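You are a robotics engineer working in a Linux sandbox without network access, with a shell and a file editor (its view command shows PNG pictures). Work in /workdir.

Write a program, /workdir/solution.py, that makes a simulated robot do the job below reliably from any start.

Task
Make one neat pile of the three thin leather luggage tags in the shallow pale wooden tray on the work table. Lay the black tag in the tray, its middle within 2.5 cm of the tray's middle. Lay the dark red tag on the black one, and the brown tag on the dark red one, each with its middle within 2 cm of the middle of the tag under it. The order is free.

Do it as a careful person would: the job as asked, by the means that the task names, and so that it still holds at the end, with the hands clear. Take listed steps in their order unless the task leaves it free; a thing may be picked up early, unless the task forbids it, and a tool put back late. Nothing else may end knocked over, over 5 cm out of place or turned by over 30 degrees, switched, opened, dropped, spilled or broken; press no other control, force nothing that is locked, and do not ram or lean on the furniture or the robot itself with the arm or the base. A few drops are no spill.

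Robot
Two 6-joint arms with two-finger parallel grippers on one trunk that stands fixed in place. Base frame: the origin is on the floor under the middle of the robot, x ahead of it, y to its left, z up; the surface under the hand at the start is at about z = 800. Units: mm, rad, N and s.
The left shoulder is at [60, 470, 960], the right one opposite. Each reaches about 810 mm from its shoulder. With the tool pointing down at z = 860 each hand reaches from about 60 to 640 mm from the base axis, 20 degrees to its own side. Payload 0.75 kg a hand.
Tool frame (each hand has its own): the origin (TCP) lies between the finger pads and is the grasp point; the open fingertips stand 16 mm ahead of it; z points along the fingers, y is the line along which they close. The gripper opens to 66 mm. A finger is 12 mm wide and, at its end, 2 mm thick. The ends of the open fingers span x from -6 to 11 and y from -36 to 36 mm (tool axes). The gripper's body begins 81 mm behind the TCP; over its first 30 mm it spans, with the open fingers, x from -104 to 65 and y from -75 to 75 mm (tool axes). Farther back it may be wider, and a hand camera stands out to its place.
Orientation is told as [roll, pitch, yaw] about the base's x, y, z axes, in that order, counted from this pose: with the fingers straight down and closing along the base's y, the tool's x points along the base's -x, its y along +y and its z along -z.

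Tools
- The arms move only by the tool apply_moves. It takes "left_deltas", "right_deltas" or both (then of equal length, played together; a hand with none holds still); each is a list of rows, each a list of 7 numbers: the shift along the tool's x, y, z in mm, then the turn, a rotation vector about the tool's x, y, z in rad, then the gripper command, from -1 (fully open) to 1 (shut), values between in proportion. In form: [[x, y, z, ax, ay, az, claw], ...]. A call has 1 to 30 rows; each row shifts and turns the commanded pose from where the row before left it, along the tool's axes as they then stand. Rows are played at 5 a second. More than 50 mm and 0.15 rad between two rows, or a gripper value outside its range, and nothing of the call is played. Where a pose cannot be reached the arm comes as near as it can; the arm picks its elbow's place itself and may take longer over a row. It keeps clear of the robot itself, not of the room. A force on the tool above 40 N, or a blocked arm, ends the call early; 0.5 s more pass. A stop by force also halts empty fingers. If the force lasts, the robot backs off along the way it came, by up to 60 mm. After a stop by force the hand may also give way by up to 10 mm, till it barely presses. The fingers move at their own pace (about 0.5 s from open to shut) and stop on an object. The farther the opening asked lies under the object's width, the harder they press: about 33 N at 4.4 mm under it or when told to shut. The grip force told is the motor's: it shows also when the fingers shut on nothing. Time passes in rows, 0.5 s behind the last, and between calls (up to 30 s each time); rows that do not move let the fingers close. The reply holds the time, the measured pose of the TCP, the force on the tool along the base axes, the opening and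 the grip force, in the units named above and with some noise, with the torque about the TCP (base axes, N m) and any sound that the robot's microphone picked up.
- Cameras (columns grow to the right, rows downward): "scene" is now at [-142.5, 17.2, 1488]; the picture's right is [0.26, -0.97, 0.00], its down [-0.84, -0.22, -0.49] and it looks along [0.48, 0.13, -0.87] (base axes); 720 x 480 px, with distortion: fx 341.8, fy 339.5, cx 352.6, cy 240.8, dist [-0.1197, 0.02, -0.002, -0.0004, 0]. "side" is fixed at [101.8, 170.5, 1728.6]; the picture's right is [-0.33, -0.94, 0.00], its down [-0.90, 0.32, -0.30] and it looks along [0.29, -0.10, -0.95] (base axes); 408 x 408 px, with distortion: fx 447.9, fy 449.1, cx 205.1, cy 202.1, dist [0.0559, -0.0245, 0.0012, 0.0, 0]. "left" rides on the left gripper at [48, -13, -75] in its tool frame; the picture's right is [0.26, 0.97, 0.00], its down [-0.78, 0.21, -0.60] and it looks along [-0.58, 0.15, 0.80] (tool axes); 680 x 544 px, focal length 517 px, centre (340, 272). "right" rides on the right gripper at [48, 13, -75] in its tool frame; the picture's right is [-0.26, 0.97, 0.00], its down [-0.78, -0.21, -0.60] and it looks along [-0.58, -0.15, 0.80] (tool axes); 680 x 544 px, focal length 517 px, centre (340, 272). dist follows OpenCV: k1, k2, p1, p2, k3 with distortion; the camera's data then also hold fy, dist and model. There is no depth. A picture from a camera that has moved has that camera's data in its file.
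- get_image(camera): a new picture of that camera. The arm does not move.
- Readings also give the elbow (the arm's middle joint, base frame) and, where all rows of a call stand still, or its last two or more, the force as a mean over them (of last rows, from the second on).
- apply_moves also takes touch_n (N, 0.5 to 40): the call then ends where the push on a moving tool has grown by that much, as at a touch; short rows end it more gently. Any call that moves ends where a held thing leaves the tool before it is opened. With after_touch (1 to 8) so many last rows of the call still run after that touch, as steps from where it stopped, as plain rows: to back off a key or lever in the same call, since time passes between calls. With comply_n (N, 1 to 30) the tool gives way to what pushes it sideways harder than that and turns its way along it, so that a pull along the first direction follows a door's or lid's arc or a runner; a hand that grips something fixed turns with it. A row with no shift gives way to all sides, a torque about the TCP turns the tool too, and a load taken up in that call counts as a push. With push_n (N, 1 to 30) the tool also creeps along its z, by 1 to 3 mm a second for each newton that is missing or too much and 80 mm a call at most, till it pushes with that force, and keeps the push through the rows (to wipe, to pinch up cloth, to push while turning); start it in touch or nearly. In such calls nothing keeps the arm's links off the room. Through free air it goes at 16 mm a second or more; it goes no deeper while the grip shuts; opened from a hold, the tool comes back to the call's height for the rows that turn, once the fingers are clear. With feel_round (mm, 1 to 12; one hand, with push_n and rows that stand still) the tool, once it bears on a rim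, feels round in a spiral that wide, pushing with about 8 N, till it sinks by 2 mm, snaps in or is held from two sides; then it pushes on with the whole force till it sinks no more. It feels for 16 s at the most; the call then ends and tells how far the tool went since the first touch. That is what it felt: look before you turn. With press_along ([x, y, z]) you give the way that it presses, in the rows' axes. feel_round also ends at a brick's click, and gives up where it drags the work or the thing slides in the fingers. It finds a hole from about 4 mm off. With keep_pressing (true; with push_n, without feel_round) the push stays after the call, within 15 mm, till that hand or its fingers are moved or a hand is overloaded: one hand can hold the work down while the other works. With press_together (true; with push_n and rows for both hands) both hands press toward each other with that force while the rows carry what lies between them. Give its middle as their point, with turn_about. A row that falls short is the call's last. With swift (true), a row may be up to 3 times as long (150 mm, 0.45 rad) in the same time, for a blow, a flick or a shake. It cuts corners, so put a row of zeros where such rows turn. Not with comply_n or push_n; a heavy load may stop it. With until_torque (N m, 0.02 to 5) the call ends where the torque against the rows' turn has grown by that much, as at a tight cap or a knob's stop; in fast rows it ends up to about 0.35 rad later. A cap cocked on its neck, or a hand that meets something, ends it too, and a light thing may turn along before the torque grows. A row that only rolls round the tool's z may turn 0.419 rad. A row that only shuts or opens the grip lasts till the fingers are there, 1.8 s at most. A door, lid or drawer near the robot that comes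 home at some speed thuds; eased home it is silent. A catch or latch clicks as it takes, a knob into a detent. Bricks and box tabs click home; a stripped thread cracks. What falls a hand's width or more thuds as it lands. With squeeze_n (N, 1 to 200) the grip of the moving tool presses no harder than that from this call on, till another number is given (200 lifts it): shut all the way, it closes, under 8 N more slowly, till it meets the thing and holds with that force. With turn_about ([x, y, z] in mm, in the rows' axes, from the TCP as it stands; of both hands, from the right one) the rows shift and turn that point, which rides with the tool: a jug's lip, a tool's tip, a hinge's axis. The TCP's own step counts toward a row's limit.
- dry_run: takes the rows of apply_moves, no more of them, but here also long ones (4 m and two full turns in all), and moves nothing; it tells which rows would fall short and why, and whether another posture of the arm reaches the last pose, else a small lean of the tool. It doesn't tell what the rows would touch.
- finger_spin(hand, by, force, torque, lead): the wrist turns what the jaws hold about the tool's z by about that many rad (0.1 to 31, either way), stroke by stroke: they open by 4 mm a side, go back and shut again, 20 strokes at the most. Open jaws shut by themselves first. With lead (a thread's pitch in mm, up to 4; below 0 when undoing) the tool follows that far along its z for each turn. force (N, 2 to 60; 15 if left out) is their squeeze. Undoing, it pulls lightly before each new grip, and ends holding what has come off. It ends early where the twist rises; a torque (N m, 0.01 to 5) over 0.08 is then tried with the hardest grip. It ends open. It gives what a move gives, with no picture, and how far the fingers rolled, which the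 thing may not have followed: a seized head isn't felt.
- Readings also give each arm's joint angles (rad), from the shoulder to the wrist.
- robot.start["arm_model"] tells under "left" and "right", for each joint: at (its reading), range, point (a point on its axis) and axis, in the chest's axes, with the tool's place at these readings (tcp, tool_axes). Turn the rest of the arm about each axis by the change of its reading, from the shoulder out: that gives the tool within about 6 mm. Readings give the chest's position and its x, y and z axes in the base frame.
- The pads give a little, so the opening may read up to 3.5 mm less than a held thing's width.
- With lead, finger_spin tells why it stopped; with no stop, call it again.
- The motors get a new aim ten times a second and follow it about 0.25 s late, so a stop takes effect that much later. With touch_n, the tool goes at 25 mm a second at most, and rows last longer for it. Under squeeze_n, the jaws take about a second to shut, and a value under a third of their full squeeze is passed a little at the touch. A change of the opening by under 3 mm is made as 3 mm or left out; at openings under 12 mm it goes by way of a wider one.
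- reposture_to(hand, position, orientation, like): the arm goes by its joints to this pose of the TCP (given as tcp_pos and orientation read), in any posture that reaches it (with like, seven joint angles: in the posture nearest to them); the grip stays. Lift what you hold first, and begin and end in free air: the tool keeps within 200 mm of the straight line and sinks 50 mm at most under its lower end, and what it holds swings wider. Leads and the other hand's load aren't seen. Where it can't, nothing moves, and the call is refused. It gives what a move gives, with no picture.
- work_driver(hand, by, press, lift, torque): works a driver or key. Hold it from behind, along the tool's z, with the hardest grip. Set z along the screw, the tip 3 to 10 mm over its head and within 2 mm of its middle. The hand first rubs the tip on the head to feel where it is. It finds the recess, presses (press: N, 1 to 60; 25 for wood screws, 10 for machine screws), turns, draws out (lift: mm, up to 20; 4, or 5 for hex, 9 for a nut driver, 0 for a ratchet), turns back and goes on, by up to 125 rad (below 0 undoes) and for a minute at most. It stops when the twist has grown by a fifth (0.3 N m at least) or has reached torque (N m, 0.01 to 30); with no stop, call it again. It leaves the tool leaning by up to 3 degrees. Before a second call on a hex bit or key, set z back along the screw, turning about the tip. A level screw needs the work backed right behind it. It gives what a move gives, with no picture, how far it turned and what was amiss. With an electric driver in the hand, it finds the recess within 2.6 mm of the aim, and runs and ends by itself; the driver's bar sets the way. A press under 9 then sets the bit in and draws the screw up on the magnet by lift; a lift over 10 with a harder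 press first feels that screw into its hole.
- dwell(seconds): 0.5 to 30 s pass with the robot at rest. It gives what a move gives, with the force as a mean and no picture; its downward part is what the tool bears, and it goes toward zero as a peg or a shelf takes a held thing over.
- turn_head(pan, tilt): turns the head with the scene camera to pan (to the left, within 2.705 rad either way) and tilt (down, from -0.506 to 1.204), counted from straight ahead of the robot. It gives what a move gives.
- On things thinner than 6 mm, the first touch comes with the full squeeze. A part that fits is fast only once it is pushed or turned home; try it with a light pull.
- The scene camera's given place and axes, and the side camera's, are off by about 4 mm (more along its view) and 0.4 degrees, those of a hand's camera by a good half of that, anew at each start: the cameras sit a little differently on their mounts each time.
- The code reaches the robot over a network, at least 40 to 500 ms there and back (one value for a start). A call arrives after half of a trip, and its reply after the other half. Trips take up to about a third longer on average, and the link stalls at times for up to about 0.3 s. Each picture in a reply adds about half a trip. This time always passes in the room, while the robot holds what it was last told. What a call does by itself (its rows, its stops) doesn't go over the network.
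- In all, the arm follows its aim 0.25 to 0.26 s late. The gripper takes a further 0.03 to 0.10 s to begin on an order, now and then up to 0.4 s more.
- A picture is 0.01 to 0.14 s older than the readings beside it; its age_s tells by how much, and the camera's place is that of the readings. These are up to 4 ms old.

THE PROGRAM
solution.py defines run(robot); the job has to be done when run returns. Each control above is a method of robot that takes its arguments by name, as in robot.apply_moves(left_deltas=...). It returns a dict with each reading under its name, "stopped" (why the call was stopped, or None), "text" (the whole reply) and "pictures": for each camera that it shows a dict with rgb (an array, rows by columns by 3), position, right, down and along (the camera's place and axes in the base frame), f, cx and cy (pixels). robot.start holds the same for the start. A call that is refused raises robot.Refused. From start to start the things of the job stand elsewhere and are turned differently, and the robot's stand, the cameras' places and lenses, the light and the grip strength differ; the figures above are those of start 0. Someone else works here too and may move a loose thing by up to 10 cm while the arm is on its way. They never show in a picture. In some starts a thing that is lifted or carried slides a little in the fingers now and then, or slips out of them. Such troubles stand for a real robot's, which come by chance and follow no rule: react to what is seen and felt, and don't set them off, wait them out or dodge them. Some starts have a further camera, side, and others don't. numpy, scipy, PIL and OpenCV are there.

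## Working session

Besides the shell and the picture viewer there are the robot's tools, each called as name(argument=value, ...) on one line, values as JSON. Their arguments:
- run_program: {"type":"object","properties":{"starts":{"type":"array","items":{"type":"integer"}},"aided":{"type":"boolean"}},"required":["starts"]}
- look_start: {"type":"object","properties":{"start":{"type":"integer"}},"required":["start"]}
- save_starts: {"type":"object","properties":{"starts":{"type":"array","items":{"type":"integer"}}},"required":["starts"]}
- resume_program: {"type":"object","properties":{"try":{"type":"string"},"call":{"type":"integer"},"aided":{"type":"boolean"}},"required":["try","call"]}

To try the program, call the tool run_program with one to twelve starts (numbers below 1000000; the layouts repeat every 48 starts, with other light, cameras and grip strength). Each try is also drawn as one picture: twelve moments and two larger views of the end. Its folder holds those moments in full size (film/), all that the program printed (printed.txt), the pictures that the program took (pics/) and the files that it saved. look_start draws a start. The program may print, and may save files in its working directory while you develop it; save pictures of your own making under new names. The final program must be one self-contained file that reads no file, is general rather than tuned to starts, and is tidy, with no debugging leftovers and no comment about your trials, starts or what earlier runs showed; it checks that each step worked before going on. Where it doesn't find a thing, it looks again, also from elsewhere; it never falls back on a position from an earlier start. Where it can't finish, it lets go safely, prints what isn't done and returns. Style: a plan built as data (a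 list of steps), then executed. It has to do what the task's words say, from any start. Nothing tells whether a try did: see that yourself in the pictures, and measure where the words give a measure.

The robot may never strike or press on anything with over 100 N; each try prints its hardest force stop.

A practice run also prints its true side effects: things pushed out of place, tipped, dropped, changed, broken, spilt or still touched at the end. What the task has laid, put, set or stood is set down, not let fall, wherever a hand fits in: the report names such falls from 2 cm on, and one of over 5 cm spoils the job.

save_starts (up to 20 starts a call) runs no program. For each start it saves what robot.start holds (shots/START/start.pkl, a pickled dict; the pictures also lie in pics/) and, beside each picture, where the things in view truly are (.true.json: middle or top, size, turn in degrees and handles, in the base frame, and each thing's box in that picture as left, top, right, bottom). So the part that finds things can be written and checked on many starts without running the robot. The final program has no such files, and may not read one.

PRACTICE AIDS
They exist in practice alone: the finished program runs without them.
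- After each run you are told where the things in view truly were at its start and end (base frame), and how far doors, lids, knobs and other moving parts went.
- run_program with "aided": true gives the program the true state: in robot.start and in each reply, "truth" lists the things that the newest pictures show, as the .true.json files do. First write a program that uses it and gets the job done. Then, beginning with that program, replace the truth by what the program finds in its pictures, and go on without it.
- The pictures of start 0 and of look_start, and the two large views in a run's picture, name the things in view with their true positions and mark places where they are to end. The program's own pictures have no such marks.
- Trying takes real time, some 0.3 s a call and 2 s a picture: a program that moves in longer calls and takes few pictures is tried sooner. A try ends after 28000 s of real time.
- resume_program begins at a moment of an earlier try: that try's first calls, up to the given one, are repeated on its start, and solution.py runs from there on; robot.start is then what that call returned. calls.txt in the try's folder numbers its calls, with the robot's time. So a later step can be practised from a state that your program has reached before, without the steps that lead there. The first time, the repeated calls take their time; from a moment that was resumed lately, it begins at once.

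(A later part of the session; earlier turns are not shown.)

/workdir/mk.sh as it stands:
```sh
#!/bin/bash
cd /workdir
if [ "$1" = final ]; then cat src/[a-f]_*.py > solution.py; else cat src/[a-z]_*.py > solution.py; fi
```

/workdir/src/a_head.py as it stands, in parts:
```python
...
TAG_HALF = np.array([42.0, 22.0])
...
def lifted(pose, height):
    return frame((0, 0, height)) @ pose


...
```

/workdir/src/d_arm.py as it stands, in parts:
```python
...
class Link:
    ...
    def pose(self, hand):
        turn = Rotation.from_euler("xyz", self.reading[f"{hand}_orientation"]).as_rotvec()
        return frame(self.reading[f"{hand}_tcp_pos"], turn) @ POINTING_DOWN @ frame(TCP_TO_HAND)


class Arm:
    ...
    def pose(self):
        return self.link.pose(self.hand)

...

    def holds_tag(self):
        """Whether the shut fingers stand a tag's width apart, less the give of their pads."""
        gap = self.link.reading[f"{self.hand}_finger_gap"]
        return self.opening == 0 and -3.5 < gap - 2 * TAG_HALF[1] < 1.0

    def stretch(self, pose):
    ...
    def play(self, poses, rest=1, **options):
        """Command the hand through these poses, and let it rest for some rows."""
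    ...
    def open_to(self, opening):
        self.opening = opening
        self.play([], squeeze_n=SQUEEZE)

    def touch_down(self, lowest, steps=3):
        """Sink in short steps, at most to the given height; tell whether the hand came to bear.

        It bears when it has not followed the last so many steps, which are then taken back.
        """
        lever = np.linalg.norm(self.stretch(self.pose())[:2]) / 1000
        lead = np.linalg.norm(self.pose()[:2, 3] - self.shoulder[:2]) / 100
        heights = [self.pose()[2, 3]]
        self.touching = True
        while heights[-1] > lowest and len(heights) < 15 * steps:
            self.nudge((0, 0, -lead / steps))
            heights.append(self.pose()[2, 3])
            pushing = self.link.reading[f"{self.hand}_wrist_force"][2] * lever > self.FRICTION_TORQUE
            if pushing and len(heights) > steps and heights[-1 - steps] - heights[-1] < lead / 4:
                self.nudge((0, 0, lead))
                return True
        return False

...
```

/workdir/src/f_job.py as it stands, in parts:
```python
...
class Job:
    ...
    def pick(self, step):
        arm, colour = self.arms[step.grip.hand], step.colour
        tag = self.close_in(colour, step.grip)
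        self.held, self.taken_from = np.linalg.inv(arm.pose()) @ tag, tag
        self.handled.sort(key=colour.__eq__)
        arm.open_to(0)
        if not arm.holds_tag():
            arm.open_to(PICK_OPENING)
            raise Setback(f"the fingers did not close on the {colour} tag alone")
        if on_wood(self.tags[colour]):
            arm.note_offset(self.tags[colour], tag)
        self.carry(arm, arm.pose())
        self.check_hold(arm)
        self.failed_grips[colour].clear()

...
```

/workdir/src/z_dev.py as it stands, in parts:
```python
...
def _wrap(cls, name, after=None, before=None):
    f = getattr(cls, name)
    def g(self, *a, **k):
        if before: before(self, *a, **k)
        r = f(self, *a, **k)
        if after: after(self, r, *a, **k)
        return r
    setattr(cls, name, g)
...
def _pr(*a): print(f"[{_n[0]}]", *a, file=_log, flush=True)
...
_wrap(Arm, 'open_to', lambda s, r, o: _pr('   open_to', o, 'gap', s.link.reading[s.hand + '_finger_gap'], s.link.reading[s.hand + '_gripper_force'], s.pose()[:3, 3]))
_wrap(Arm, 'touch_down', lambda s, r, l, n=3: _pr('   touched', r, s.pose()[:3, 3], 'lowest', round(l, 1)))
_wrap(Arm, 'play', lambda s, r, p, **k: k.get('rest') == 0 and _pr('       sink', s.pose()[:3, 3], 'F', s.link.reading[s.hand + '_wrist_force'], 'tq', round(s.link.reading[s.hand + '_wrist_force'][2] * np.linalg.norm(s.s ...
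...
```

run_program(starts=[11,13,15,1,5,6,9,10], aided=true)

```text
start 11: the program ran to its end; ended at 239 s after 154 calls; force stops 0; side effects: none; picture: runs/009_start11/film.png
truly, at the start (base frame, mm): leather luggage tag middle [417.0, 67.0, 802.0], turned 180.0 degrees; leather tag tray middle [604.0, -11.0, 806.0], turned -96.0 degrees; leather luggage tag middle [395.0, -82.0, 802.0], turned 180.0 degrees; leather luggage tag middle [500.0, 210.0, 802.0], turned 180.0 degrees; rechargeable battery middle [700.0, 270.0, 817.0], turned -92.0 degrees; rechargeable battery middle [700.0, 350.0, 817.0], turned -96.0 degrees; work table right drawer middle [522.0, -125.0, 694.0], slid to 0.0 (shut 0.0, open 323.0); battery tray middle [730.0, 310.0, 808.0], turned -90.0 degrees; battery tester test button middle [745.0, 88.0, 830.0], slid to -0.0 (shut 0.0, open 3.0); work table middle drawer middle [522.0, 450.0, 694.0], slid to 0.0 (shut 0.0, open 323.0); rechargeable battery middle [700.0, 443.0, 817.0], turned -88.0 degrees; battery tester middle [760.0, 120.0, 822.0], turned -84.0 degrees; battery tester bay contact spring middle [785.0, 147.0, 838.0], slid to -0.0 (shut 0.0, open 3.0)
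truly, at the end (base frame, mm): leather luggage tag middle [599.0, -15.0, 807.0], turned 141.0 degrees; leather tag tray middle [604.0, -11.0, 806.0], turned -96.0 degrees; leather luggage tag middle [599.0, -15.0, 811.0], turned 141.0 degrees; leather luggage tag middle [596.0, -12.0, 816.0], turned 143.0 degrees; work table middle drawer middle [522.0, 450.0, 694.0], slid to 0.0 (shut 0.0, open 323.0); wool ball middle [710.0, -350.0, 839.0], turned -150.0 degrees; rechargeable battery middle [700.0, 350.0, 817.0], turned -96.0 degrees; rechargeable battery middle [700.0, 443.0, 817.0], turned -88.0 degrees; rechargeable battery middle [700.0, 270.0, 817.0], turned -92.0 degrees; thimble middle [710.0, 515.0, 815.0], turned -90.0 degrees; spare battery dish middle [730.0, 443.0, 808.0], turned -90.0 degrees; battery tray middle [730.0, 310.0, 808.0], turned -90.0 degrees; work table right drawer middle [522.0, -125.0, 694.0], slid to 0.0 (shut 0.0, open 323.0)
truly, parts that move: work table right drawer slides from 0 (shut) to 323 (open) mm: 0 at the start, 0 to 0 on the way, 0 at the end; battery tester test button slides from 0 (shut) to 3 (open) mm: -0 at the start, -0 to -0 on the way, -0 at the end; work table middle drawer slides from 0 (shut) to 323 (open) mm: 0 at the start, 0 to 0 on the way, 0 at the end; battery tester bay contact spring slides from 0 (shut) to 3 (open) mm: -0 at the start, -0 to -0 on the way, -0 at the end; eyelet press lever turns from 0 (shut) to 55 (open) degrees: -0 at the start, -0 to -0 on the way, -0 at the end
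The three tags are piled in the tray.

start 13: the program ran to its end; ended at 214 s after 160 calls; force stops 0; side effects: none; picture: runs/009_start13/film.png
truly, at the start (base frame, mm): leather luggage tag middle [427.0, 84.0, 802.0], turned 180.0 degrees; leather tag tray middle [615.0, -28.0, 806.0], turned 6.0 degrees; leather luggage tag middle [467.0, -150.0, 802.0], turned 180.0 degrees; leather luggage tag middle [569.0, 179.0, 802.0], turned 180.0 degrees; work table right drawer middle [522.0, -75.0, 694.0], slid to 0.0 (shut 0.0, open 323.0); battery tester test button middle [745.0, 138.0, 830.0], slid to -0.0 (shut 0.0, open 3.0); rechargeable battery middle [700.0, 320.0, 817.0], turned -92.0 degrees; battery tester middle [760.0, 170.0, 822.0], turned -84.0 degrees; battery tester bay contact spring middle [785.0, 197.0, 838.0], slid to -0.0 (shut 0.0, open 3.0); rechargeable battery middle [700.0, 400.0, 817.0], turned -96.0 degrees; battery tray middle [730.0, 360.0, 808.0], turned -90.0 degrees
truly, at the end (base frame, mm): leather luggage tag middle [614.0, -25.0, 807.0], turned 146.0 degrees; leather tag tray middle [615.0, -28.0, 806.0], turned 6.0 degrees; leather luggage tag middle [612.0, -25.0, 811.0], turned 146.0 degrees; leather luggage tag middle [619.0, -28.0, 816.0], turned 145.0 degrees; work table middle drawer middle [522.0, 500.0, 694.0], slid to 0.0 (shut 0.0, open 323.0); rechargeable battery middle [700.0, 400.0, 817.0], turned -96.0 degrees; rechargeable battery middle [700.0, 320.0, 817.0], turned -92.0 degrees; rechargeable battery middle [700.0, 493.0, 817.0], turned -88.0 degrees; wool ball middle [719.0, -300.0, 839.0], turned -150.0 degrees; battery tray middle [730.0, 360.0, 808.0], turned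 -90.0 degrees; thimble middle [710.0, 565.0, 815.0], turned -90.0 degrees; spare battery dish middle [730.0, 493.0, 808.0], turned -90.0 degrees
truly, parts that move: work table right drawer slides from 0 (shut) to 323 (open) mm: 0 at the start, 0 to 0 on the way, 0 at the end; battery tester test button slides from 0 (shut) to 3 (open) mm: -0 at the start, -0 to -0 on the way, -0 at the end; battery tester bay contact spring slides from 0 (shut) to 3 (open) mm: -0 at the start, -0 to -0 on the way, -0 at the end; work table middle drawer slides from 0 (shut) to 323 (open) mm: 0 at the start, 0 to 0 on the way, 0 at the end; eyelet press lever turns from 0 (shut) to 55 (open) degrees: -0 at the start, -0 to -0 on the way, -0 at the end; wool winder spindle turns from 0 (shut) to 360 (open) degrees: 0 at the start, 0 to 0 on the way, 0 at the end; wool winder crank turns from 0 (shut) to 360 (open) degrees: 0 at the start, 0 to 0 on the way, 0 at the end; camping lantern switch slides from 0 (shut) to 24 (open) mm: 0 at the start, 0 to 0 on the way, 0 at the end
The three tags are piled in the tray.

start 15: the program ran to its end; ended at 247 s after 164 calls; force stops 0; side effects: none; picture: runs/009_start15/film.png
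truly, at the start (base frame, mm): leather luggage tag middle [301.0, 77.0, 802.0], turned 180.0 degrees; leather tag tray middle [616.0, -63.0, 806.0], turned -164.0 degrees; leather luggage tag middle [312.0, -37.0, 802.0], turned 180.0 degrees; leather luggage tag middle [497.0, 186.0, 802.0], turned 180.0 degrees; work table right drawer middle [472.0, -75.0, 694.0], slid to 0.0 (shut 0.0, open 323.0); wool ball middle [630.0, -366.0, 839.0], turned -150.0 degrees; battery tester test button middle [695.0, 138.0, 830.0], slid to -0.0 (shut 0.0, open 3.0); rechargeable battery middle [650.0, 320.0, 817.0], turned -92.0 degrees
truly, at the end (base frame, mm): leather luggage tag middle [608.0, -58.0, 807.0], turned 128.0 degrees; leather tag tray middle [616.0, -63.0, 806.0], turned -164.0 degrees; leather luggage tag middle [605.0, -58.0, 811.0], turned 128.0 degrees; leather luggage tag middle [607.0, -58.0, 816.0], turned 129.0 degrees; wool ball middle [630.0, -366.0, 839.0], turned -150.0 degrees; work table middle drawer middle [472.0, 500.0, 694.0], slid to 0.0 (shut 0.0, open 323.0); rechargeable battery middle [650.0, 400.0, 817.0], turned -96.0 degrees; rechargeable battery middle [650.0, 320.0, 817.0], turned -92.0 degrees; rechargeable battery middle [650.0, 493.0, 817.0], turned -88.0 degrees; battery tray middle [680.0, 360.0, 808.0], turned -90.0 degrees; spare battery dish middle [680.0, 493.0, 808.0], turned -90.0 degrees; thimble middle [660.0, 565.0, 815.0], turned -90.0 degrees; rechargeable battery middle [710.0, 493.0, 817.0], turned -84.0 degrees; flower brooch middle [660.0, 625.0, 809.0], turned -90.0 degrees; jewellery tray middle [660.0, 630.0, 806.0], turned -90.0 degrees
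truly, parts that move: work table right drawer slides from 0 (shut) to 323 (open) mm: 0 at the start, 0 to 0 on the way, 0 at the end; battery tester test button slides from 0 (shut) to 3 (open) mm: -0 at the start, -0 to -0 on the way, -0 at the end; work table middle drawer slides from 0 (shut) to 323 (open) mm: 0 at the start, 0 to 0 on the way, 0 at the end; battery tester bay contact spring slides from 0 (shut) to 3 (open) mm: -0 at the start, -0 to -0 on the way, -0 at the end; eyelet press lever turns from 0 (shut) to 55 (open) degrees: -0 at the start, -0 to -0 on the way, -0 at the end; wool winder spindle turns from 0 (shut) to 360 (open) degrees: 0 at the start, 0 to 0 on the way, 0 at the end; battery charger front bay contact spring slides from 0 (shut) to 3 (open) mm: -0 at the start, -0 to -0 on the way, -0 at the end
Setback: the dark red tag has been moved.
The three tags are piled in the tray.

start 1: the program ran to its end; ended at 471 s after 361 calls; force stops 0; side effects: none; picture: runs/009_start1/film.png
truly, at the start (base frame, mm): leather luggage tag middle [411.0, 203.0, 802.0], turned 180.0 degrees; leather tag tray middle [547.0, 67.0, 806.0], turned 97.0 degrees; leather luggage tag middle [461.0, -118.0, 802.0], turned 180.0 degrees; leather luggage tag middle [286.0, 356.0, 802.0], turned 180.0 degrees; work table right drawer middle [472.0, -125.0, 694.0], slid to 0.0 (shut 0.0, open 323.0); wool ball middle [630.0, -239.0, 839.0], turned -150.0 degrees; rechargeable battery middle [650.0, 270.0, 817.0], turned -92.0 degrees; rechargeable battery middle [650.0, 350.0, 817.0], turned -96.0 degrees; battery tester test button middle [695.0, 88.0, 830.0], slid to -0.0 (shut 0.0, open 3.0); battery tray middle [680.0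, 310.0, 808.0], turned -90.0 degrees; work table middle drawer middle [472.0, 450.0, 694.0], slid to 0.0 (shut 0.0, open 323.0); rechargeable battery middle [650.0, 443.0, 817.0], turned -88.0 degrees; battery tester middle [710.0, 120.0, 822.0], turned -84.0 degrees
truly, at the end (base frame, mm): leather luggage tag middle [549.0, 69.0, 806.0], turned 49.0 degrees; leather tag tray middle [547.0, 67.0, 806.0], turned 97.0 degrees; leather luggage tag middle [548.0, 70.0, 811.0], turned 49.0 degrees; leather luggage tag middle [544.0, 71.0, 816.0], turned 49.0 degrees; work table middle drawer middle [472.0, 450.0, 694.0], slid to 0.0 (shut 0.0, open 323.0); rechargeable battery middle [650.0, 350.0, 817.0], turned -96.0 degrees; rechargeable battery middle [650.0, 443.0, 817.0], turned -88.0 degrees; wool ball middle [630.0, -239.0, 839.0], turned -150.0 degrees; rechargeable battery middle [650.0, 270.0, 817.0], turned -92.0 degrees; thimble middle [660.0, 515.0, 815.0], turned -90.0 degrees; spare battery dish middle [680.0, 443.0, 808.0], turned -90.0 degrees; battery tray middle [680.0, 310.0, 808.0], turned -90.0 degrees; flower brooch middle [660.0, 575.0, 809.0], turned -90.0 degrees; rechargeable battery middle [710.0, 443.0, 817.0], turned -84.0 degrees; jewellery tray middle [660.0, 580.0, 806.0], turned -90.0 degrees; work table right drawer middle [472.0, -125.0, 694.0], slid to 0.0 (shut 0.0, open 323.0)
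truly, parts that move: work table right drawer slides from 0 (shut) to 323 (open) mm: 0 at the start, 0 to 0 on the way, 0 at the end; battery tester test button slides from 0 (shut) to 3 (open) mm: -0 at the start, -0 to -0 on the way, -0 at the end; work table middle drawer slides from 0 (shut) to 323 (open) mm: 0 at the start, 0 to 0 on the way, 0 at the end; battery tester bay contact spring slides from 0 (shut) to 3 (open) mm: -0 at the start, -0 to -0 on the way, -0 at the end; battery charger front bay contact spring slides from 0 (shut) to 3 (open) mm: -0 at the start, -0 to -0 on the way, -0 at the end
Setback: the fingers did not close on the brown tag alone.
Setback: the fingers did not close on the brown tag alone.
Setback: the fingers did not close on the brown tag alone.
Setback: the fingers did not close on the brown tag alone.
Setback: the fingers did not close on the brown tag alone.
Setback: the fingers did not close on the brown tag alone.
The three tags are piled in the tray.

start 5: the program ran to its end; ended at 281 s after 190 calls; force stops 0; side effects: none; picture: runs/009_start5/film.png
truly, at the start (base frame, mm): leather luggage tag middle [273.0, 154.0, 802.0], turned 180.0 degrees; leather tag tray middle [477.0, -30.0, 806.0], turned 98.0 degrees; leather luggage tag middle [354.0, -215.0, 802.0], turned 180.0 degrees; leather luggage tag middle [259.0, 257.0, 802.0], turned 180.0 degrees; rechargeable battery middle [600.0, 270.0, 817.0], turned -92.0 degrees; work table right drawer middle [422.0, -125.0, 694.0], slid to 0.0 (shut 0.0, open 323.0); rechargeable battery middle [600.0, 350.0, 817.0], turned -96.0 degrees; wool ball middle [522.0, -350.0, 839.0], turned -150.0 degrees; battery tester test button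 middle [645.0, 88.0, 830.0], slid to -0.0 (shut 0.0, open 3.0); battery tray middle [630.0, 310.0, 808.0], turned -90.0 degrees; battery tester middle [660.0, 120.0, 822.0], turned -84.0 degrees; battery tester bay contact spring middle [685.0, 147.0, 838.0], slid to -0.0 (shut 0.0, open 3.0); rechargeable battery middle [600.0, 443.0, 817.0], turned -88.0 degrees; work table middle drawer middle [422.0, 450.0, 694.0], slid to 0.0 (shut 0.0, open 323.0); spare battery dish middle [630.0, 443.0, 808.0], turned -90.0 degrees; rechargeable battery middle [660.0, 443.0, 817.0], turned -84.0 degrees
truly, at the end (base frame, mm): leather luggage tag middle [471.0, -34.0, 807.0], turned -161.0 degrees; leather tag tray middle [477.0, -30.0, 806.0], turned 98.0 degrees; leather luggage tag middle [467.0, -35.0, 811.0], turned -160.0 degrees; leather luggage tag middle [471.0, -33.0, 816.0], turned -160.0 degrees; wool ball middle [522.0, -350.0, 839.0], turned -150.0 degrees; rechargeable battery middle [600.0, 443.0, 817.0], turned -88.0 degrees; rechargeable battery middle [600.0, 350.0, 817.0], turned -96.0 degrees; work table middle drawer middle [422.0, 450.0, 694.0], slid to 0.0 (shut 0.0, open 323.0); rechargeable battery middle [600.0, 270.0, 817.0], turned -92.0 degrees; thimble middle [610.0, 515.0, 815.0], turned -90.0 degrees; spare battery dish middle [630.0, 443.0, 808.0], turned -90.0 degrees; battery tray middle [630.0, 310.0, 808.0], turned -90.0 degrees; rechargeable battery middle [660.0, 443.0, 817.0], turned -84.0 degrees; flower brooch middle [610.0, 575.0, 809.0], turned -90.0 degrees; jewellery tray middle [610.0, 580.0, 806.0], turned -90.0 degrees; work table right drawer middle [422.0, -125.0, 694.0], slid to 0.0 (shut 0.0, open 323.0)
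truly, parts that move: work table right drawer slides from 0 (shut) to 323 (open) mm: 0 at the start, 0 to 0 on the way, 0 at the end; battery tester test button slides from 0 (shut) to 3 (open) mm: -0 at the start, -0 to -0 on the way, -0 at the end; battery tester bay contact spring slides from 0 (shut) to 3 (open) mm: -0 at the start, -0 to -0 on the way, -0 at the end; work table middle drawer slides from 0 (shut) to 323 (open) mm: 0 at the start, 0 to 0 on the way, 0 at the end; wool winder crank turns from 0 (shut) to 360 (open) degrees: 0 at the start, 0 to 0 on the way, 0 at the end; eyelet press lever turns from 0 (shut) to 55 (open) degrees: -0 at the start, -0 to -0 on the way, -0 at the end
Setback: stopped in row 5 (left hand): the held thing left the tool; the commanded pose is now the measured one.
The three tags are piled in the tray.

start 6: the program ran to its end; ended at 167 s after 114 calls; force stops 0; side effects: none; picture: runs/009_start6/film.png
truly, at the start (base frame, mm): leather luggage tag middle [370.0, -80.0, 802.0], turned -180.0 degrees; leather tag tray middle [568.0, -21.0, 806.0], turned -43.0 degrees; leather luggage tag middle [365.0, -204.0, 802.0], turned -180.0 degrees; leather luggage tag middle [364.0, 147.0, 802.0], turned -180.0 degrees; work table right drawer middle [522.0, -125.0, 694.0], slid to 0.0 (shut 0.0, open 323.0); wool ball middle [617.0, -350.0, 839.0], turned -150.0 degrees; battery tester test button middle [745.0, 89.0, 830.0], slid to -0.0 (shut 0.0, open 3.0); rechargeable battery middle [700.0, 270.0, 817.0], turned -92.0 degrees
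truly, at the end (base frame, mm): leather luggage tag middle [561.0, -14.0, 807.0], turned 120.0 degrees; leather tag tray middle [568.0, -21.0, 806.0], turned -43.0 degrees; leather luggage tag middle [558.0, -13.0, 811.0], turned 120.0 degrees; leather luggage tag middle [554.0, -12.0, 816.0], turned 120.0 degrees; wool ball middle [617.0, -350.0, 839.0], turned -150.0 degrees; work table middle drawer middle [522.0, 450.0, 694.0], slid to 0.0 (shut 0.0, open 323.0); rechargeable battery middle [700.0, 350.0, 817.0], turned -96.0 degrees; rechargeable battery middle [700.0, 443.0, 817.0], turned -88.0 degrees; rechargeable battery middle [700.0, 270.0, 817.0], turned -92.0 degrees; thimble middle [710.0, 515.0, 815.0], turned -90.0 degrees; spare battery dish middle [730.0, 443.0, 808.0], turned -90.0 degrees; battery tray middle [730.0, 310.0, 808.0], turned -90.0 degrees; flower brooch middle [710.0, 575.0, 809.0], turned -90.0 degrees; work table right drawer middle [522.0, -125.0, 694.0], slid to 0.0 (shut 0.0, open 323.0); jewellery tray middle [710.0, 580.0, 806.0], turned -90.0 degrees
truly, parts that move: work table right drawer slides from 0 (shut) to 323 (open) mm: 0 at the start, 0 to 0 on the way, 0 at the end; battery tester test button slides from 0 (shut) to 3 (open) mm: -0 at the start, -0 to -0 on the way, -0 at the end; work table middle drawer slides from 0 (shut) to 323 (open) mm: 0 at the start, 0 to 0 on the way, 0 at the end; eyelet press lever turns from 0 (shut) to 55 (open) degrees: -0 at the start, -0 to -0 on the way, -0 at the end; battery tester bay contact spring slides from 0 (shut) to 3 (open) mm: -0 at the start, -0 to -0 on the way, -0 at the end
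The three tags are piled in the tray.

start 9: the program ran to its end; ended at 194 s after 128 calls; force stops 0; side effects: none; picture: runs/009_start9/film.png
truly, at the start (base frame, mm): leather luggage tag middle [364.0, 195.0, 802.0], turned 180.0 degrees; leather tag tray middle [537.0, 85.0, 806.0], turned -81.0 degrees; leather luggage tag middle [401.0, -39.0, 802.0], turned 180.0 degrees; leather luggage tag middle [402.0, 369.0, 802.0], turned 180.0 degrees; work table right drawer middle [472.0, -75.0, 694.0], slid to 0.0 (shut 0.0, open 323.0); rechargeable battery middle [650.0, 400.0, 817.0], turned -96.0 degrees; rechargeable battery middle [650.0, 320.0, 817.0], turned -92.0 degrees; wool ball middle [630.0, -190.0, 839.0], turned -150.0 degrees; rechargeable battery middle [650.0, 493.0, 817.0], turned -88.0 degrees; battery tray middle [680.0, 360.0, 808.0], turned -90.0 degrees; spare battery dish middle [680.0, 493.0, 808.0], turned -90.0 degrees; thimble middle [660.0, 565.0, 815.0], turned -90.0 degrees; rechargeable battery middle [710.0, 493.0, 817.0], turned -84.0 degrees; work table middle drawer middle [472.0, 500.0, 694.0], slid to 0.0 (shut 0.0, open 323.0); flower brooch middle [660.0, 625.0, 809.0], turned -90.0 degrees; jewellery tray middle [660.0, 630.0, 806.0], turned -90.0 degrees
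truly, at the end (base frame, mm): leather luggage tag middle [538.0, 86.0, 807.0], turned -173.0 degrees; leather tag tray middle [537.0, 85.0, 806.0], turned -81.0 degrees; leather luggage tag middle [535.0, 84.0, 811.0], turned -173.0 degrees; leather luggage tag middle [536.0, 83.0, 816.0], turned -173.0 degrees; work table middle drawer middle [472.0, 500.0, 694.0], slid to 0.0 (shut 0.0, open 323.0); rechargeable battery middle [650.0, 400.0, 817.0], turned -96.0 degrees; rechargeable battery middle [650.0, 320.0, 817.0], turned -92.0 degrees; rechargeable battery middle [650.0, 493.0, 817.0], turned -88.0 degrees; wool ball middle [630.0, -190.0, 839.0], turned -150.0 degrees; battery tray middle [680.0, 360.0, 808.0], turned -90.0 degrees; spare battery dish middle [680.0, 493.0, 808.0], turned -90.0 degrees; thimble middle [660.0, 565.0, 815.0], turned -90.0 degrees; rechargeable battery middle [710.0, 493.0, 817.0], turned -84.0 degrees; flower brooch middle [660.0, 625.0, 809.0], turned -90.0 degrees; jewellery tray middle [660.0, 630.0, 806.0], turned -90.0 degrees
truly, parts that move: work table right drawer slides from 0 (shut) to 323 (open) mm: 0 at the start, 0 to 0 on the way, 0 at the end; work table middle drawer slides from 0 (shut) to 323 (open) mm: 0 at the start, 0 to 0 on the way, 0 at the end; battery tester test button slides from 0 (shut) to 3 (open) mm: -0 at the start, -0 to -0 on the way, -0 at the end; battery tester bay contact spring slides from 0 (shut) to 3 (open) mm: -0 at the start, -0 to -0 on the way, -0 at the end; eyelet press lever turns from 0 (shut) to 55 (open) degrees: -0 at the start, -0 to -0 on the way, -0 at the end
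The three tags are piled in the tray.

start 10: the program ran to its end; ended at 198 s after 129 calls; force stops 0; side effects: none; picture: runs/009_start10/film.png
truly, at the start (base frame, mm): leather luggage tag middle [292.0, -179.0, 802.0], turned 180.0 degrees; leather tag tray middle [477.0, 40.0, 806.0], turned -88.0 degrees; leather luggage tag middle [460.0, -265.0, 802.0], turned 180.0 degrees; leather luggage tag middle [263.0, 142.0, 802.0], turned 180.0 degrees; wool ball middle [580.0, -410.0, 839.0], turned -150.0 degrees; work table right drawer middle [422.0, -125.0, 694.0], slid to 0.0 (shut 0.0, open 323.0); battery tester test button middle [645.0, 88.0, 830.0], slid to -0.0 (shut 0.0, open 3.0); battery tester middle [660.0, 120.0, 822.0], turned -84.0 degrees; rechargeable battery middle [600.0, 270.0, 817.0], turned -92.0 degrees; battery tester bay contact spring middle [685.0, 147.0, 838.0], slid to -0.0 (shut 0.0, open 3.0); wool winder crank middle [745.0, -474.0, 874.0], turned to 0.0 degrees (shut 0.0, open 360.0); battery tray middle [630.0, 310.0, 808.0], turned -90.0 degrees; rechargeable battery middle [600.0, 350.0, 817.0], turned -96.0 degrees
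truly, at the end (base frame, mm): leather luggage tag middle [475.0, 43.0, 807.0], turned 152.0 degrees; leather tag tray middle [477.0, 40.0, 806.0], turned -88.0 degrees; leather luggage tag middle [472.0, 45.0, 811.0], turned 152.0 degrees; leather luggage tag middle [475.0, 44.0, 816.0], turned 152.0 degrees; wool ball middle [580.0, -410.0, 839.0], turned -150.0 degrees; work table middle drawer middle [422.0, 450.0, 694.0], slid to 0.0 (shut 0.0, open 323.0); rechargeable battery middle [600.0, 350.0, 817.0], turned -96.0 degrees; rechargeable battery middle [600.0, 443.0, 817.0], turned -88.0 degrees; rechargeable battery middle [600.0, 270.0, 817.0], turned -92.0 degrees; thimble middle [610.0, 515.0, 815.0], turned -90.0 degrees; spare battery dish middle [630.0, 443.0, 808.0], turned -90.0 degrees; battery tray middle [630.0, 310.0, 808.0], turned -90.0 degrees; rechargeable battery middle [660.0, 443.0, 817.0], turned -84.0 degrees; flower brooch middle [610.0, 575.0, 809.0], turned -90.0 degrees; jewellery tray middle [610.0, 580.0, 806.0], turned -90.0 degrees; baby's bangle middle [610.0, 635.0, 808.0], turned -90.0 degrees
truly, parts that move: work table right drawer slides from 0 (shut) to 323 (open) mm: 0 at the start, 0 to 0 on the way, 0 at the end; battery tester test button slides from 0 (shut) to 3 (open) mm: -0 at the start, -0 to -0 on the way, -0 at the end; battery tester bay contact spring slides from 0 (shut) to 3 (open) mm: -0 at the start, -0 to -0 on the way, -0 at the end; wool winder crank turns from 0 (shut) to 360 (open) degrees: 0 at the start, 0 to 0 on the way, 0 at the end; work table middle drawer slides from 0 (shut) to 323 (open) mm: 0 at the start, 0 to 0 on the way, 0 at the end
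The three tags are piled in the tray.
```

```bash
cd /workdir; ./lg 009_start1 | grep -n "open_to 0\|SETBACK\|STEP\|touched" | cut -c1-150 | sed -n 1,80p; for r in runs/009_*; do echo $r $(grep "open_to 0" $r/log.txt | awk '{print $5"/"$6}'); done
```

```text
4:[4] STEP pick black left end3 lean20 short9 
10:[27] touched True [415.4 200.4 802.9] lowest 800.3
13:[29] open_to 0 gap 43.2 17.6 [415.1 201. 802.7]
18:[31] STEP lay on pile black left end3 lean20 short9 [552.8 66.8 804. ] ypr[137. 0. 0.]
42:[53] touched True [541.2 78.5 802.6] lowest 788.3
46:[58] STEP check pile black 
49:[60] STEP pick dark red right end3 lean20 short9 
54:[74] touched True [ 463.6 -120.9 802.1] lowest 799.4
57:[76] open_to 0 gap 43.2 17.5 [ 463.9 -120.4 802.4]
61:[78] STEP lay aside dark red right end3 lean20 short9 [394. -8. 800.] ypr[-180. 0. 0.]
78:[92] touched True [380.7 -3.5 799.6] lowest 782.2
83:[99] STEP pick dark red left end3 lean20 short9 
87:[111] touched True [385.8 2. 799.4] lowest 796.6
90:[113] open_to 0 gap 43.2 17.4 [386.5 1.9 799.6]
95:[116] STEP lay on pile dark red left end3 lean20 short9 [552.8 66.8 804. ] ypr[137. 0. 0.]
108:[126] touched True [540.6 78.7 806.9] lowest 784.9
112:[131] STEP check pile dark red 
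116:[133] STEP pick brown left end3 lean20 short9 
120:[147] touched True [288.7 356. 802.6] lowest 800.7
122:[149] open_to 0 gap 52.2 17.8 [288.7 356. 802.6]
124:[150] SETBACK the fingers did not close on the brown tag alone
128:[153] STEP pick brown left end3 lean26 short9 
132:[168] touched True [288.8 357. 803.5] lowest 801.7
134:[170] open_to 0 gap 49.9 19.0 [288.1 357.1 803.5]
136:[171] SETBACK the fingers did not close on the brown tag alone
140:[174] STEP slide brown left end2 lean20 short0 [289.5 370.9 800. ] ypr[-90. -0. 0.]
146:[188] touched True [293.5 364.3 804.6] lowest 792.5
150:[193] touched True [295.4 370.9 803.8] lowest 782.5
157:[197] STEP pick brown left end3 lean20 short9 
161:[210] touched True [289.6 365.2 802.5] lowest 800.7
163:[212] open_to 0 gap 53.1 16.1 [288.9 365.4 802.3]
165:[213] SETBACK the fingers did not close on the brown tag alone
169:[216] STEP pick brown left end3 lean26 short9 
173:[230] touched True [289.5 364.7 803.4] lowest 801.7
175:[232] open_to 0 gap 50.6 18.0 [288.3 364.4 803.5]
177:[233] SETBACK the fingers did not close on the brown tag alone
181:[236] STEP slide brown left end2 lean20 short0 [285.8 377.6 800. ] ypr[-91.5 -0. 0. ]
186:[249] touched True [295. 371.7 804.1] lowest 792.4
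189:[254] touched True [293.2 376.4 803.9] lowest 782.4
196:[258] STEP pick brown left end3 lean20 short9 
200:[272] touched True [286.9 371.1 802.8] lowest 800.5
202:[274] open_to 0 gap 49.6 17.6 [287.2 371.1 802.9]
204:[275] SETBACK the fingers did not close on the brown tag alone
208:[278] STEP pick brown left end3 lean26 short9 
212:[291] touched True [288.7 372.1 803.5] lowest 801.7
214:[293] open_to 0 gap 48.0 14.8 [287.1 372.2 803.5]
217:[294] SETBACK the fingers did not close on the brown tag alone
221:[297] STEP slide brown left end2 lean20 short0 [270.1 381.3 800. ] ypr[-90. -0. 0.]
224:[312] touched True [287.5 375.1 804.3] lowest 792.5
228:[317] touched True [276.5 380. 804.1] lowest 782.5
235:[321] STEP pick brown left end3 lean20 short9 
239:[335] touched True [271.2 375.7 802.8] lowest 800.6
241:[337] open_to 0 gap 43.2 17.2 [272.1 376. 802.8]
245:[339] STEP lay on pile brown left end3 lean20 short9 [554.9 69.5 809. ] ypr[139.5 0. 0. ]
263:[353] touched True [541.1 77.6 811.5] lowest 790.1
267:[358] STEP check pile brown 
runs/009_start1 43.2/17.6 43.2/17.5 43.2/17.4 52.2/17.8 49.9/19.0 53.1/16.1 50.6/18.0 49.6/17.6 48.0/14.8 43.2/17.2
runs/009_start10 42.9/18.0 42.9/17.8 42.9/17.5
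runs/009_start11 43.0/17.4 43.2/17.9 43.2/17.0 43.2/17.9
runs/009_start13 42.9/19.5 43.2/19.2 43.2/19.9 43.2/19.6
runs/009_start15 43.0/18.6 43.0/18.7 43.0/17.4 43.0/17.7
runs/009_start5 42.9/19.0 43.1/19.0 42.9/19.3 42.9/19.2 43.1/18.9
runs/009_start6 43.0/18.8 43.1/19.2 43.1/18.3
runs/009_start9 43.0/18.7 43.0/18.5 43.0/19.1
```

```bash
cd /workdir && ./lg 009_start1 full | sed -n '/^\[135\]/,/^\[152\]/p;/^\[328\]/,/^\[338\]/p'
```

```text
[135] sight [286.9 369. 802.6] ypr[-90.3 2.1 -1.3] hand in tag [86.3 3. 71.7] ypr[-179.1 -18.2 -1.7]
[136] go l [287.2 337.2 829.1] err [ 0.5 -0.1 -0.2] [ 0. -0.1 0. ] F [1.5, -2.7, 6.6] gap 56.0 t 164.7
[137] sight [287.6 366.4 802. ] ypr[-90.3 2.1 -1.4] hand in tag [28.2 -0.9 28.1] ypr[-179.9 -20.1 -0.1]
[138] go l [286.9 347.8 814.2] err [-0.6 0.4 0.5] [-0. 0. -0.5] F [1.1, -3.3, 5.8] gap 56.0 t 166.2
[139] sight [287.7 366. 802. ] ypr[-90.4 2. -1.4] hand in tag [17.8 -1. 12.7] ypr[179.6 -20. -0.1]
[140] go l [288.2 355.7 804.9] err [ 0.6 -1.3 -0.4] [ 0. 0. -0.1] F [1.9, -3.6, 6.1] gap 56.0 t 168.0
[141] sink [288. 355.9 804.8] F [1.2, -2.2, 6.6] tq 2.0
[142] sink [288. 355.8 803.7] F [1.6, -1.9, 5.8] tq 1.7
[143] sink [288.4 355.9 802.9] F [1.5, -3.6, 9.3] tq 2.8
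[144] sink [288.4 356. 802.8] F [1.2, -2.7, 9.5] tq 2.8
[145] sink [288.6 356. 802.8] F [0.0, -3.3, 13.7] tq 4.1
[146] sink [288.8 355.9 802.7] F [1.5, -2.5, 16.0] tq 4.8
[147] sink [288.7 356. 802.6] F [2.1, -4.0, 11.0] tq 3.3
[147] touched True [288.7 356. 802.6] lowest 800.7
[148] sight [288.2 365.6 801.9] ypr[-90.3 2.1 -1.4] hand in tag [9.6 0.5 1. ] ypr[-179.6 -19.9 -0.3]
[149] open_to 0 gap 52.2 17.8 [288.7 356. 802.6]
[150] open_to 56.0 gap 56.0 0.1 [286.7 355.8 802.7]
[150] SETBACK the fingers did not close on the brown tag alone
[151] go l [285.6 356.5 832.1] err [-1.2 0.7 -0.6] [0.3 0.5 0.4] F [0.0, 0.8, -10.8] gap 56.3 t 182.2
[152] go l [338.8 398.3 968. ] err [-1.2 -1.7 -2. ] [-0.7 -0. 0. ] F [-10.0, 0.7, -5.8] gap 56.3 t 188.0
[328] go l [270.9 375.2 805.4] err [-0.7 0.7 0.2] [-0.2 0. 0. ] F [1.6, -1.5, 4.9] gap 56.3 t 431.9
[329] sink [271.1 375.2 803.7] F [1.6, -3.2, 7.3] tq 2.0
[330] sink [271. 375.4 803.6] F [1.4, -2.8, 6.9] tq 1.9
[331] sink [270.9 375.5 803.2] F [2.4, -2.8, 6.7] tq 1.8
[332] sink [270.9 375.6 802.9] F [0.2, -3.1, 8.9] tq 2.4
[333] sink [270.9 375.7 802.9] F [0.7, -2.8, 9.3] tq 2.5
[334] sink [271.2 375.6 802.8] F [-0.6, -2.6, 13.3] tq 3.6
[335] sink [271.2 375.7 802.8] F [-1.2, -1.6, 8.5] tq 2.3
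[335] touched True [271.2 375.7 802.8] lowest 800.6
[336] sight [272.1 383.5 801.8] ypr[-90. 2.1 -1.4] hand in tag [ 7.8 -0.9 1.3] ypr[179.9 -19.8 -0. ]
[337] open_to 0 gap 43.2 17.2 [272.1 376. 802.8]
[337] offset left [-2.1 4.5 1.8] [2.1 1.4 1.5]
[338] truth tag[269, 376, 833] -180 t0
```

```bash
cd /workdir && cat > ed.py <<'E'
def sub(f,a,b):
    f='/workdir/src/'+f
    s=open(f).read(); assert s.count(a)==1,(f,a,s.count(a))
    open(f,'w').write(s.replace(a,b))
E
python - <<'E'
from ed import sub
sub('d_arm.py','''    def holds_tag(self):
        """Whether the shut fingers stand a tag's width apart, less the give of their pads."""
        gap = self.link.reading[f"{self.hand}_finger_gap"]
        return self.opening == 0 and -3.5 < gap - 2 * TAG_HALF[1] < 1.0
''','''    def gap(self):
        return self.link.reading[f"{self.hand}_finger_gap"]

    def holds_tag(self):
        """Whether the shut fingers stand a tag's width apart, less the give of their pads."""
        return self.opening == 0 and -3.5 < self.gap() - 2 * TAG_HALF[1] < 1.0

    def lag(self):
        """About how far the command has to rise or sink before the hand follows."""
        return np.linalg.norm(self.pose()[:2, 3] - self.shoulder[:2]) / 100
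''')
sub('d_arm.py','''        lead = np.linalg.norm(self.pose()[:2, 3] - self.shoulder[:2]) / 100
        heights = [self.pose()[2, 3]]
''','''        lead, heights = self.lag(), [self.pose()[2, 3]]
''')
sub('d_arm.py','''    def touch_down(self''','''    def shut(self):
        """Shut the fingers, and ease the hand up while they stick on what they stand on."""
        self.open_to(0)
        for _ in range(4):
            if self.gap() > 2 * TAG_HALF[1]:
                self.play([lifted(self.command, 0.6 * self.lag())], rest=3)

    def touch_down(self''')
sub('f_job.py','''        arm.open_to(0)
''','''        arm.shut()
''')
sub('z_dev.py',"_wrap(Arm, 'touch_down'","_wrap(Arm, 'shut', lambda s, r: _pr('   shut gap', s.gap(), s.pose()[:3, 3]))\n_wrap(Arm, 'touch_down'")
E
./mk.sh; ./lg 009_start5 | grep -B8 -A22 STOPPED | cut -c1-170
```

```text
[137] sight [264. 258.1 802.1] ypr[-88.2 -1.3 -0.3] hand in tag [-6.6 2.3 1.2] ypr[ 0.4 -26.2 -0.1]
[138] truth tag[261, 257, 803] 180 t0
[138] open_to 0 gap 42.9 19.2 [265.6 264.6 803.2]
[138] offset left [ 7.4 -0.4 2.1] [-1.3 0.3 3.3]
[139] truth tag[261, 258, 835] 179 t0
[140] hold [-6.6 -0.4 1.2] ypr[ 0.2 -26.1 -0. ]
[140] STEP lay on pile brown left end0 lean26 short9 [471.6 -28.6 804. ] ypr[-72.5 0. 0. ]
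[140] hand_for [467.3 -33.1 814. ] ypr[-72. 0. 0.] -> [476.1 -21.9 817.1]
[141] STOPPED stopped in row 5 (left hand): the held thing left the tool; the commanded pose is now the measured one
[141] truth tag[289, 223, 803] -178 t0
[141] SETBACK stopped in row 5 (left hand): the held thing left the tool; the commanded pose is now the measured one
[143] open_to 56.0 gap 55.7 0.0 [310.2 203.2 833.7]
[146] overhang -0.0 [467.2 -33.1 809. ] ypr[-72. 0. 0.]
[146] survey tray [472.6 -28.5 800. ] ypr[97.5 0. 0. ] bla?[469.2 -31.4 804. ] ypr[-70.5 0. 0. ] | dar[467.2 -33.1 809. ] ypr[-72. 0. 0.] | bro[286. 224.5 800. ] ypr[-90.
[146] PLAN lay on pile brown left end0 lean26 short9 [467.2 -33.1 809. ] ypr[-72. 0. 0.]
[146] STEP pick brown left end0 lean26 short9 
[148] sight [293. 217.3 804.8] ypr[-87. -2.3 -0.3] hand in tag [-97.5 0.7 71.2] ypr[ -2.6 -23.6 0.4]
[150] sight [293.5 222.9 802.4] ypr[-86.7 -1.6 -0.5] hand in tag [-31.2 -2.4 27.8] ypr[ -0.6 -26.5 0.1]
[152] sight [293.5 224. 802.2] ypr[-86.4 -1.4 -0.4] hand in tag [-19.5 0.7 12.4] ypr[ -0.1 -26.3 -0.2]
[159] touched True [295. 232.2 803.2] lowest 801.0
[160] sight [293.8 225.4 802. ] ypr[-86.4 -1.2 -0.4] hand in tag [-6.7 1.6 1.3] ypr[ -0.2 -26.4 0.4]
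[161] truth tag[288, 223, 803] -178 t0
[161] open_to 0 gap 43.1 18.9 [293. 231.7 803. ]
[161] offset left [7.8 0.9 2. ] [-1.2 0.3 3.6]
[162] truth tag[289, 225, 832] -179 t1
[163] hold [-6.5 -0.4 1.1] ypr[ -0. -25.9 -0.1]
[163] STEP lay on pile brown left end0 lean26 short9 [467.2 -33.1 809. ] ypr[-72. 0. 0.]
[163] hand_for [467.2 -33.1 814. ] ypr[-72. 0. 0.] -> [476.1 -21.9 817. ]
[164] truth tag[336, 161, 834] -174 t0
[165] truth tag[381, 98, 832] -170 t1
[166] truth tag[428, 33, 833] -165 t0
```

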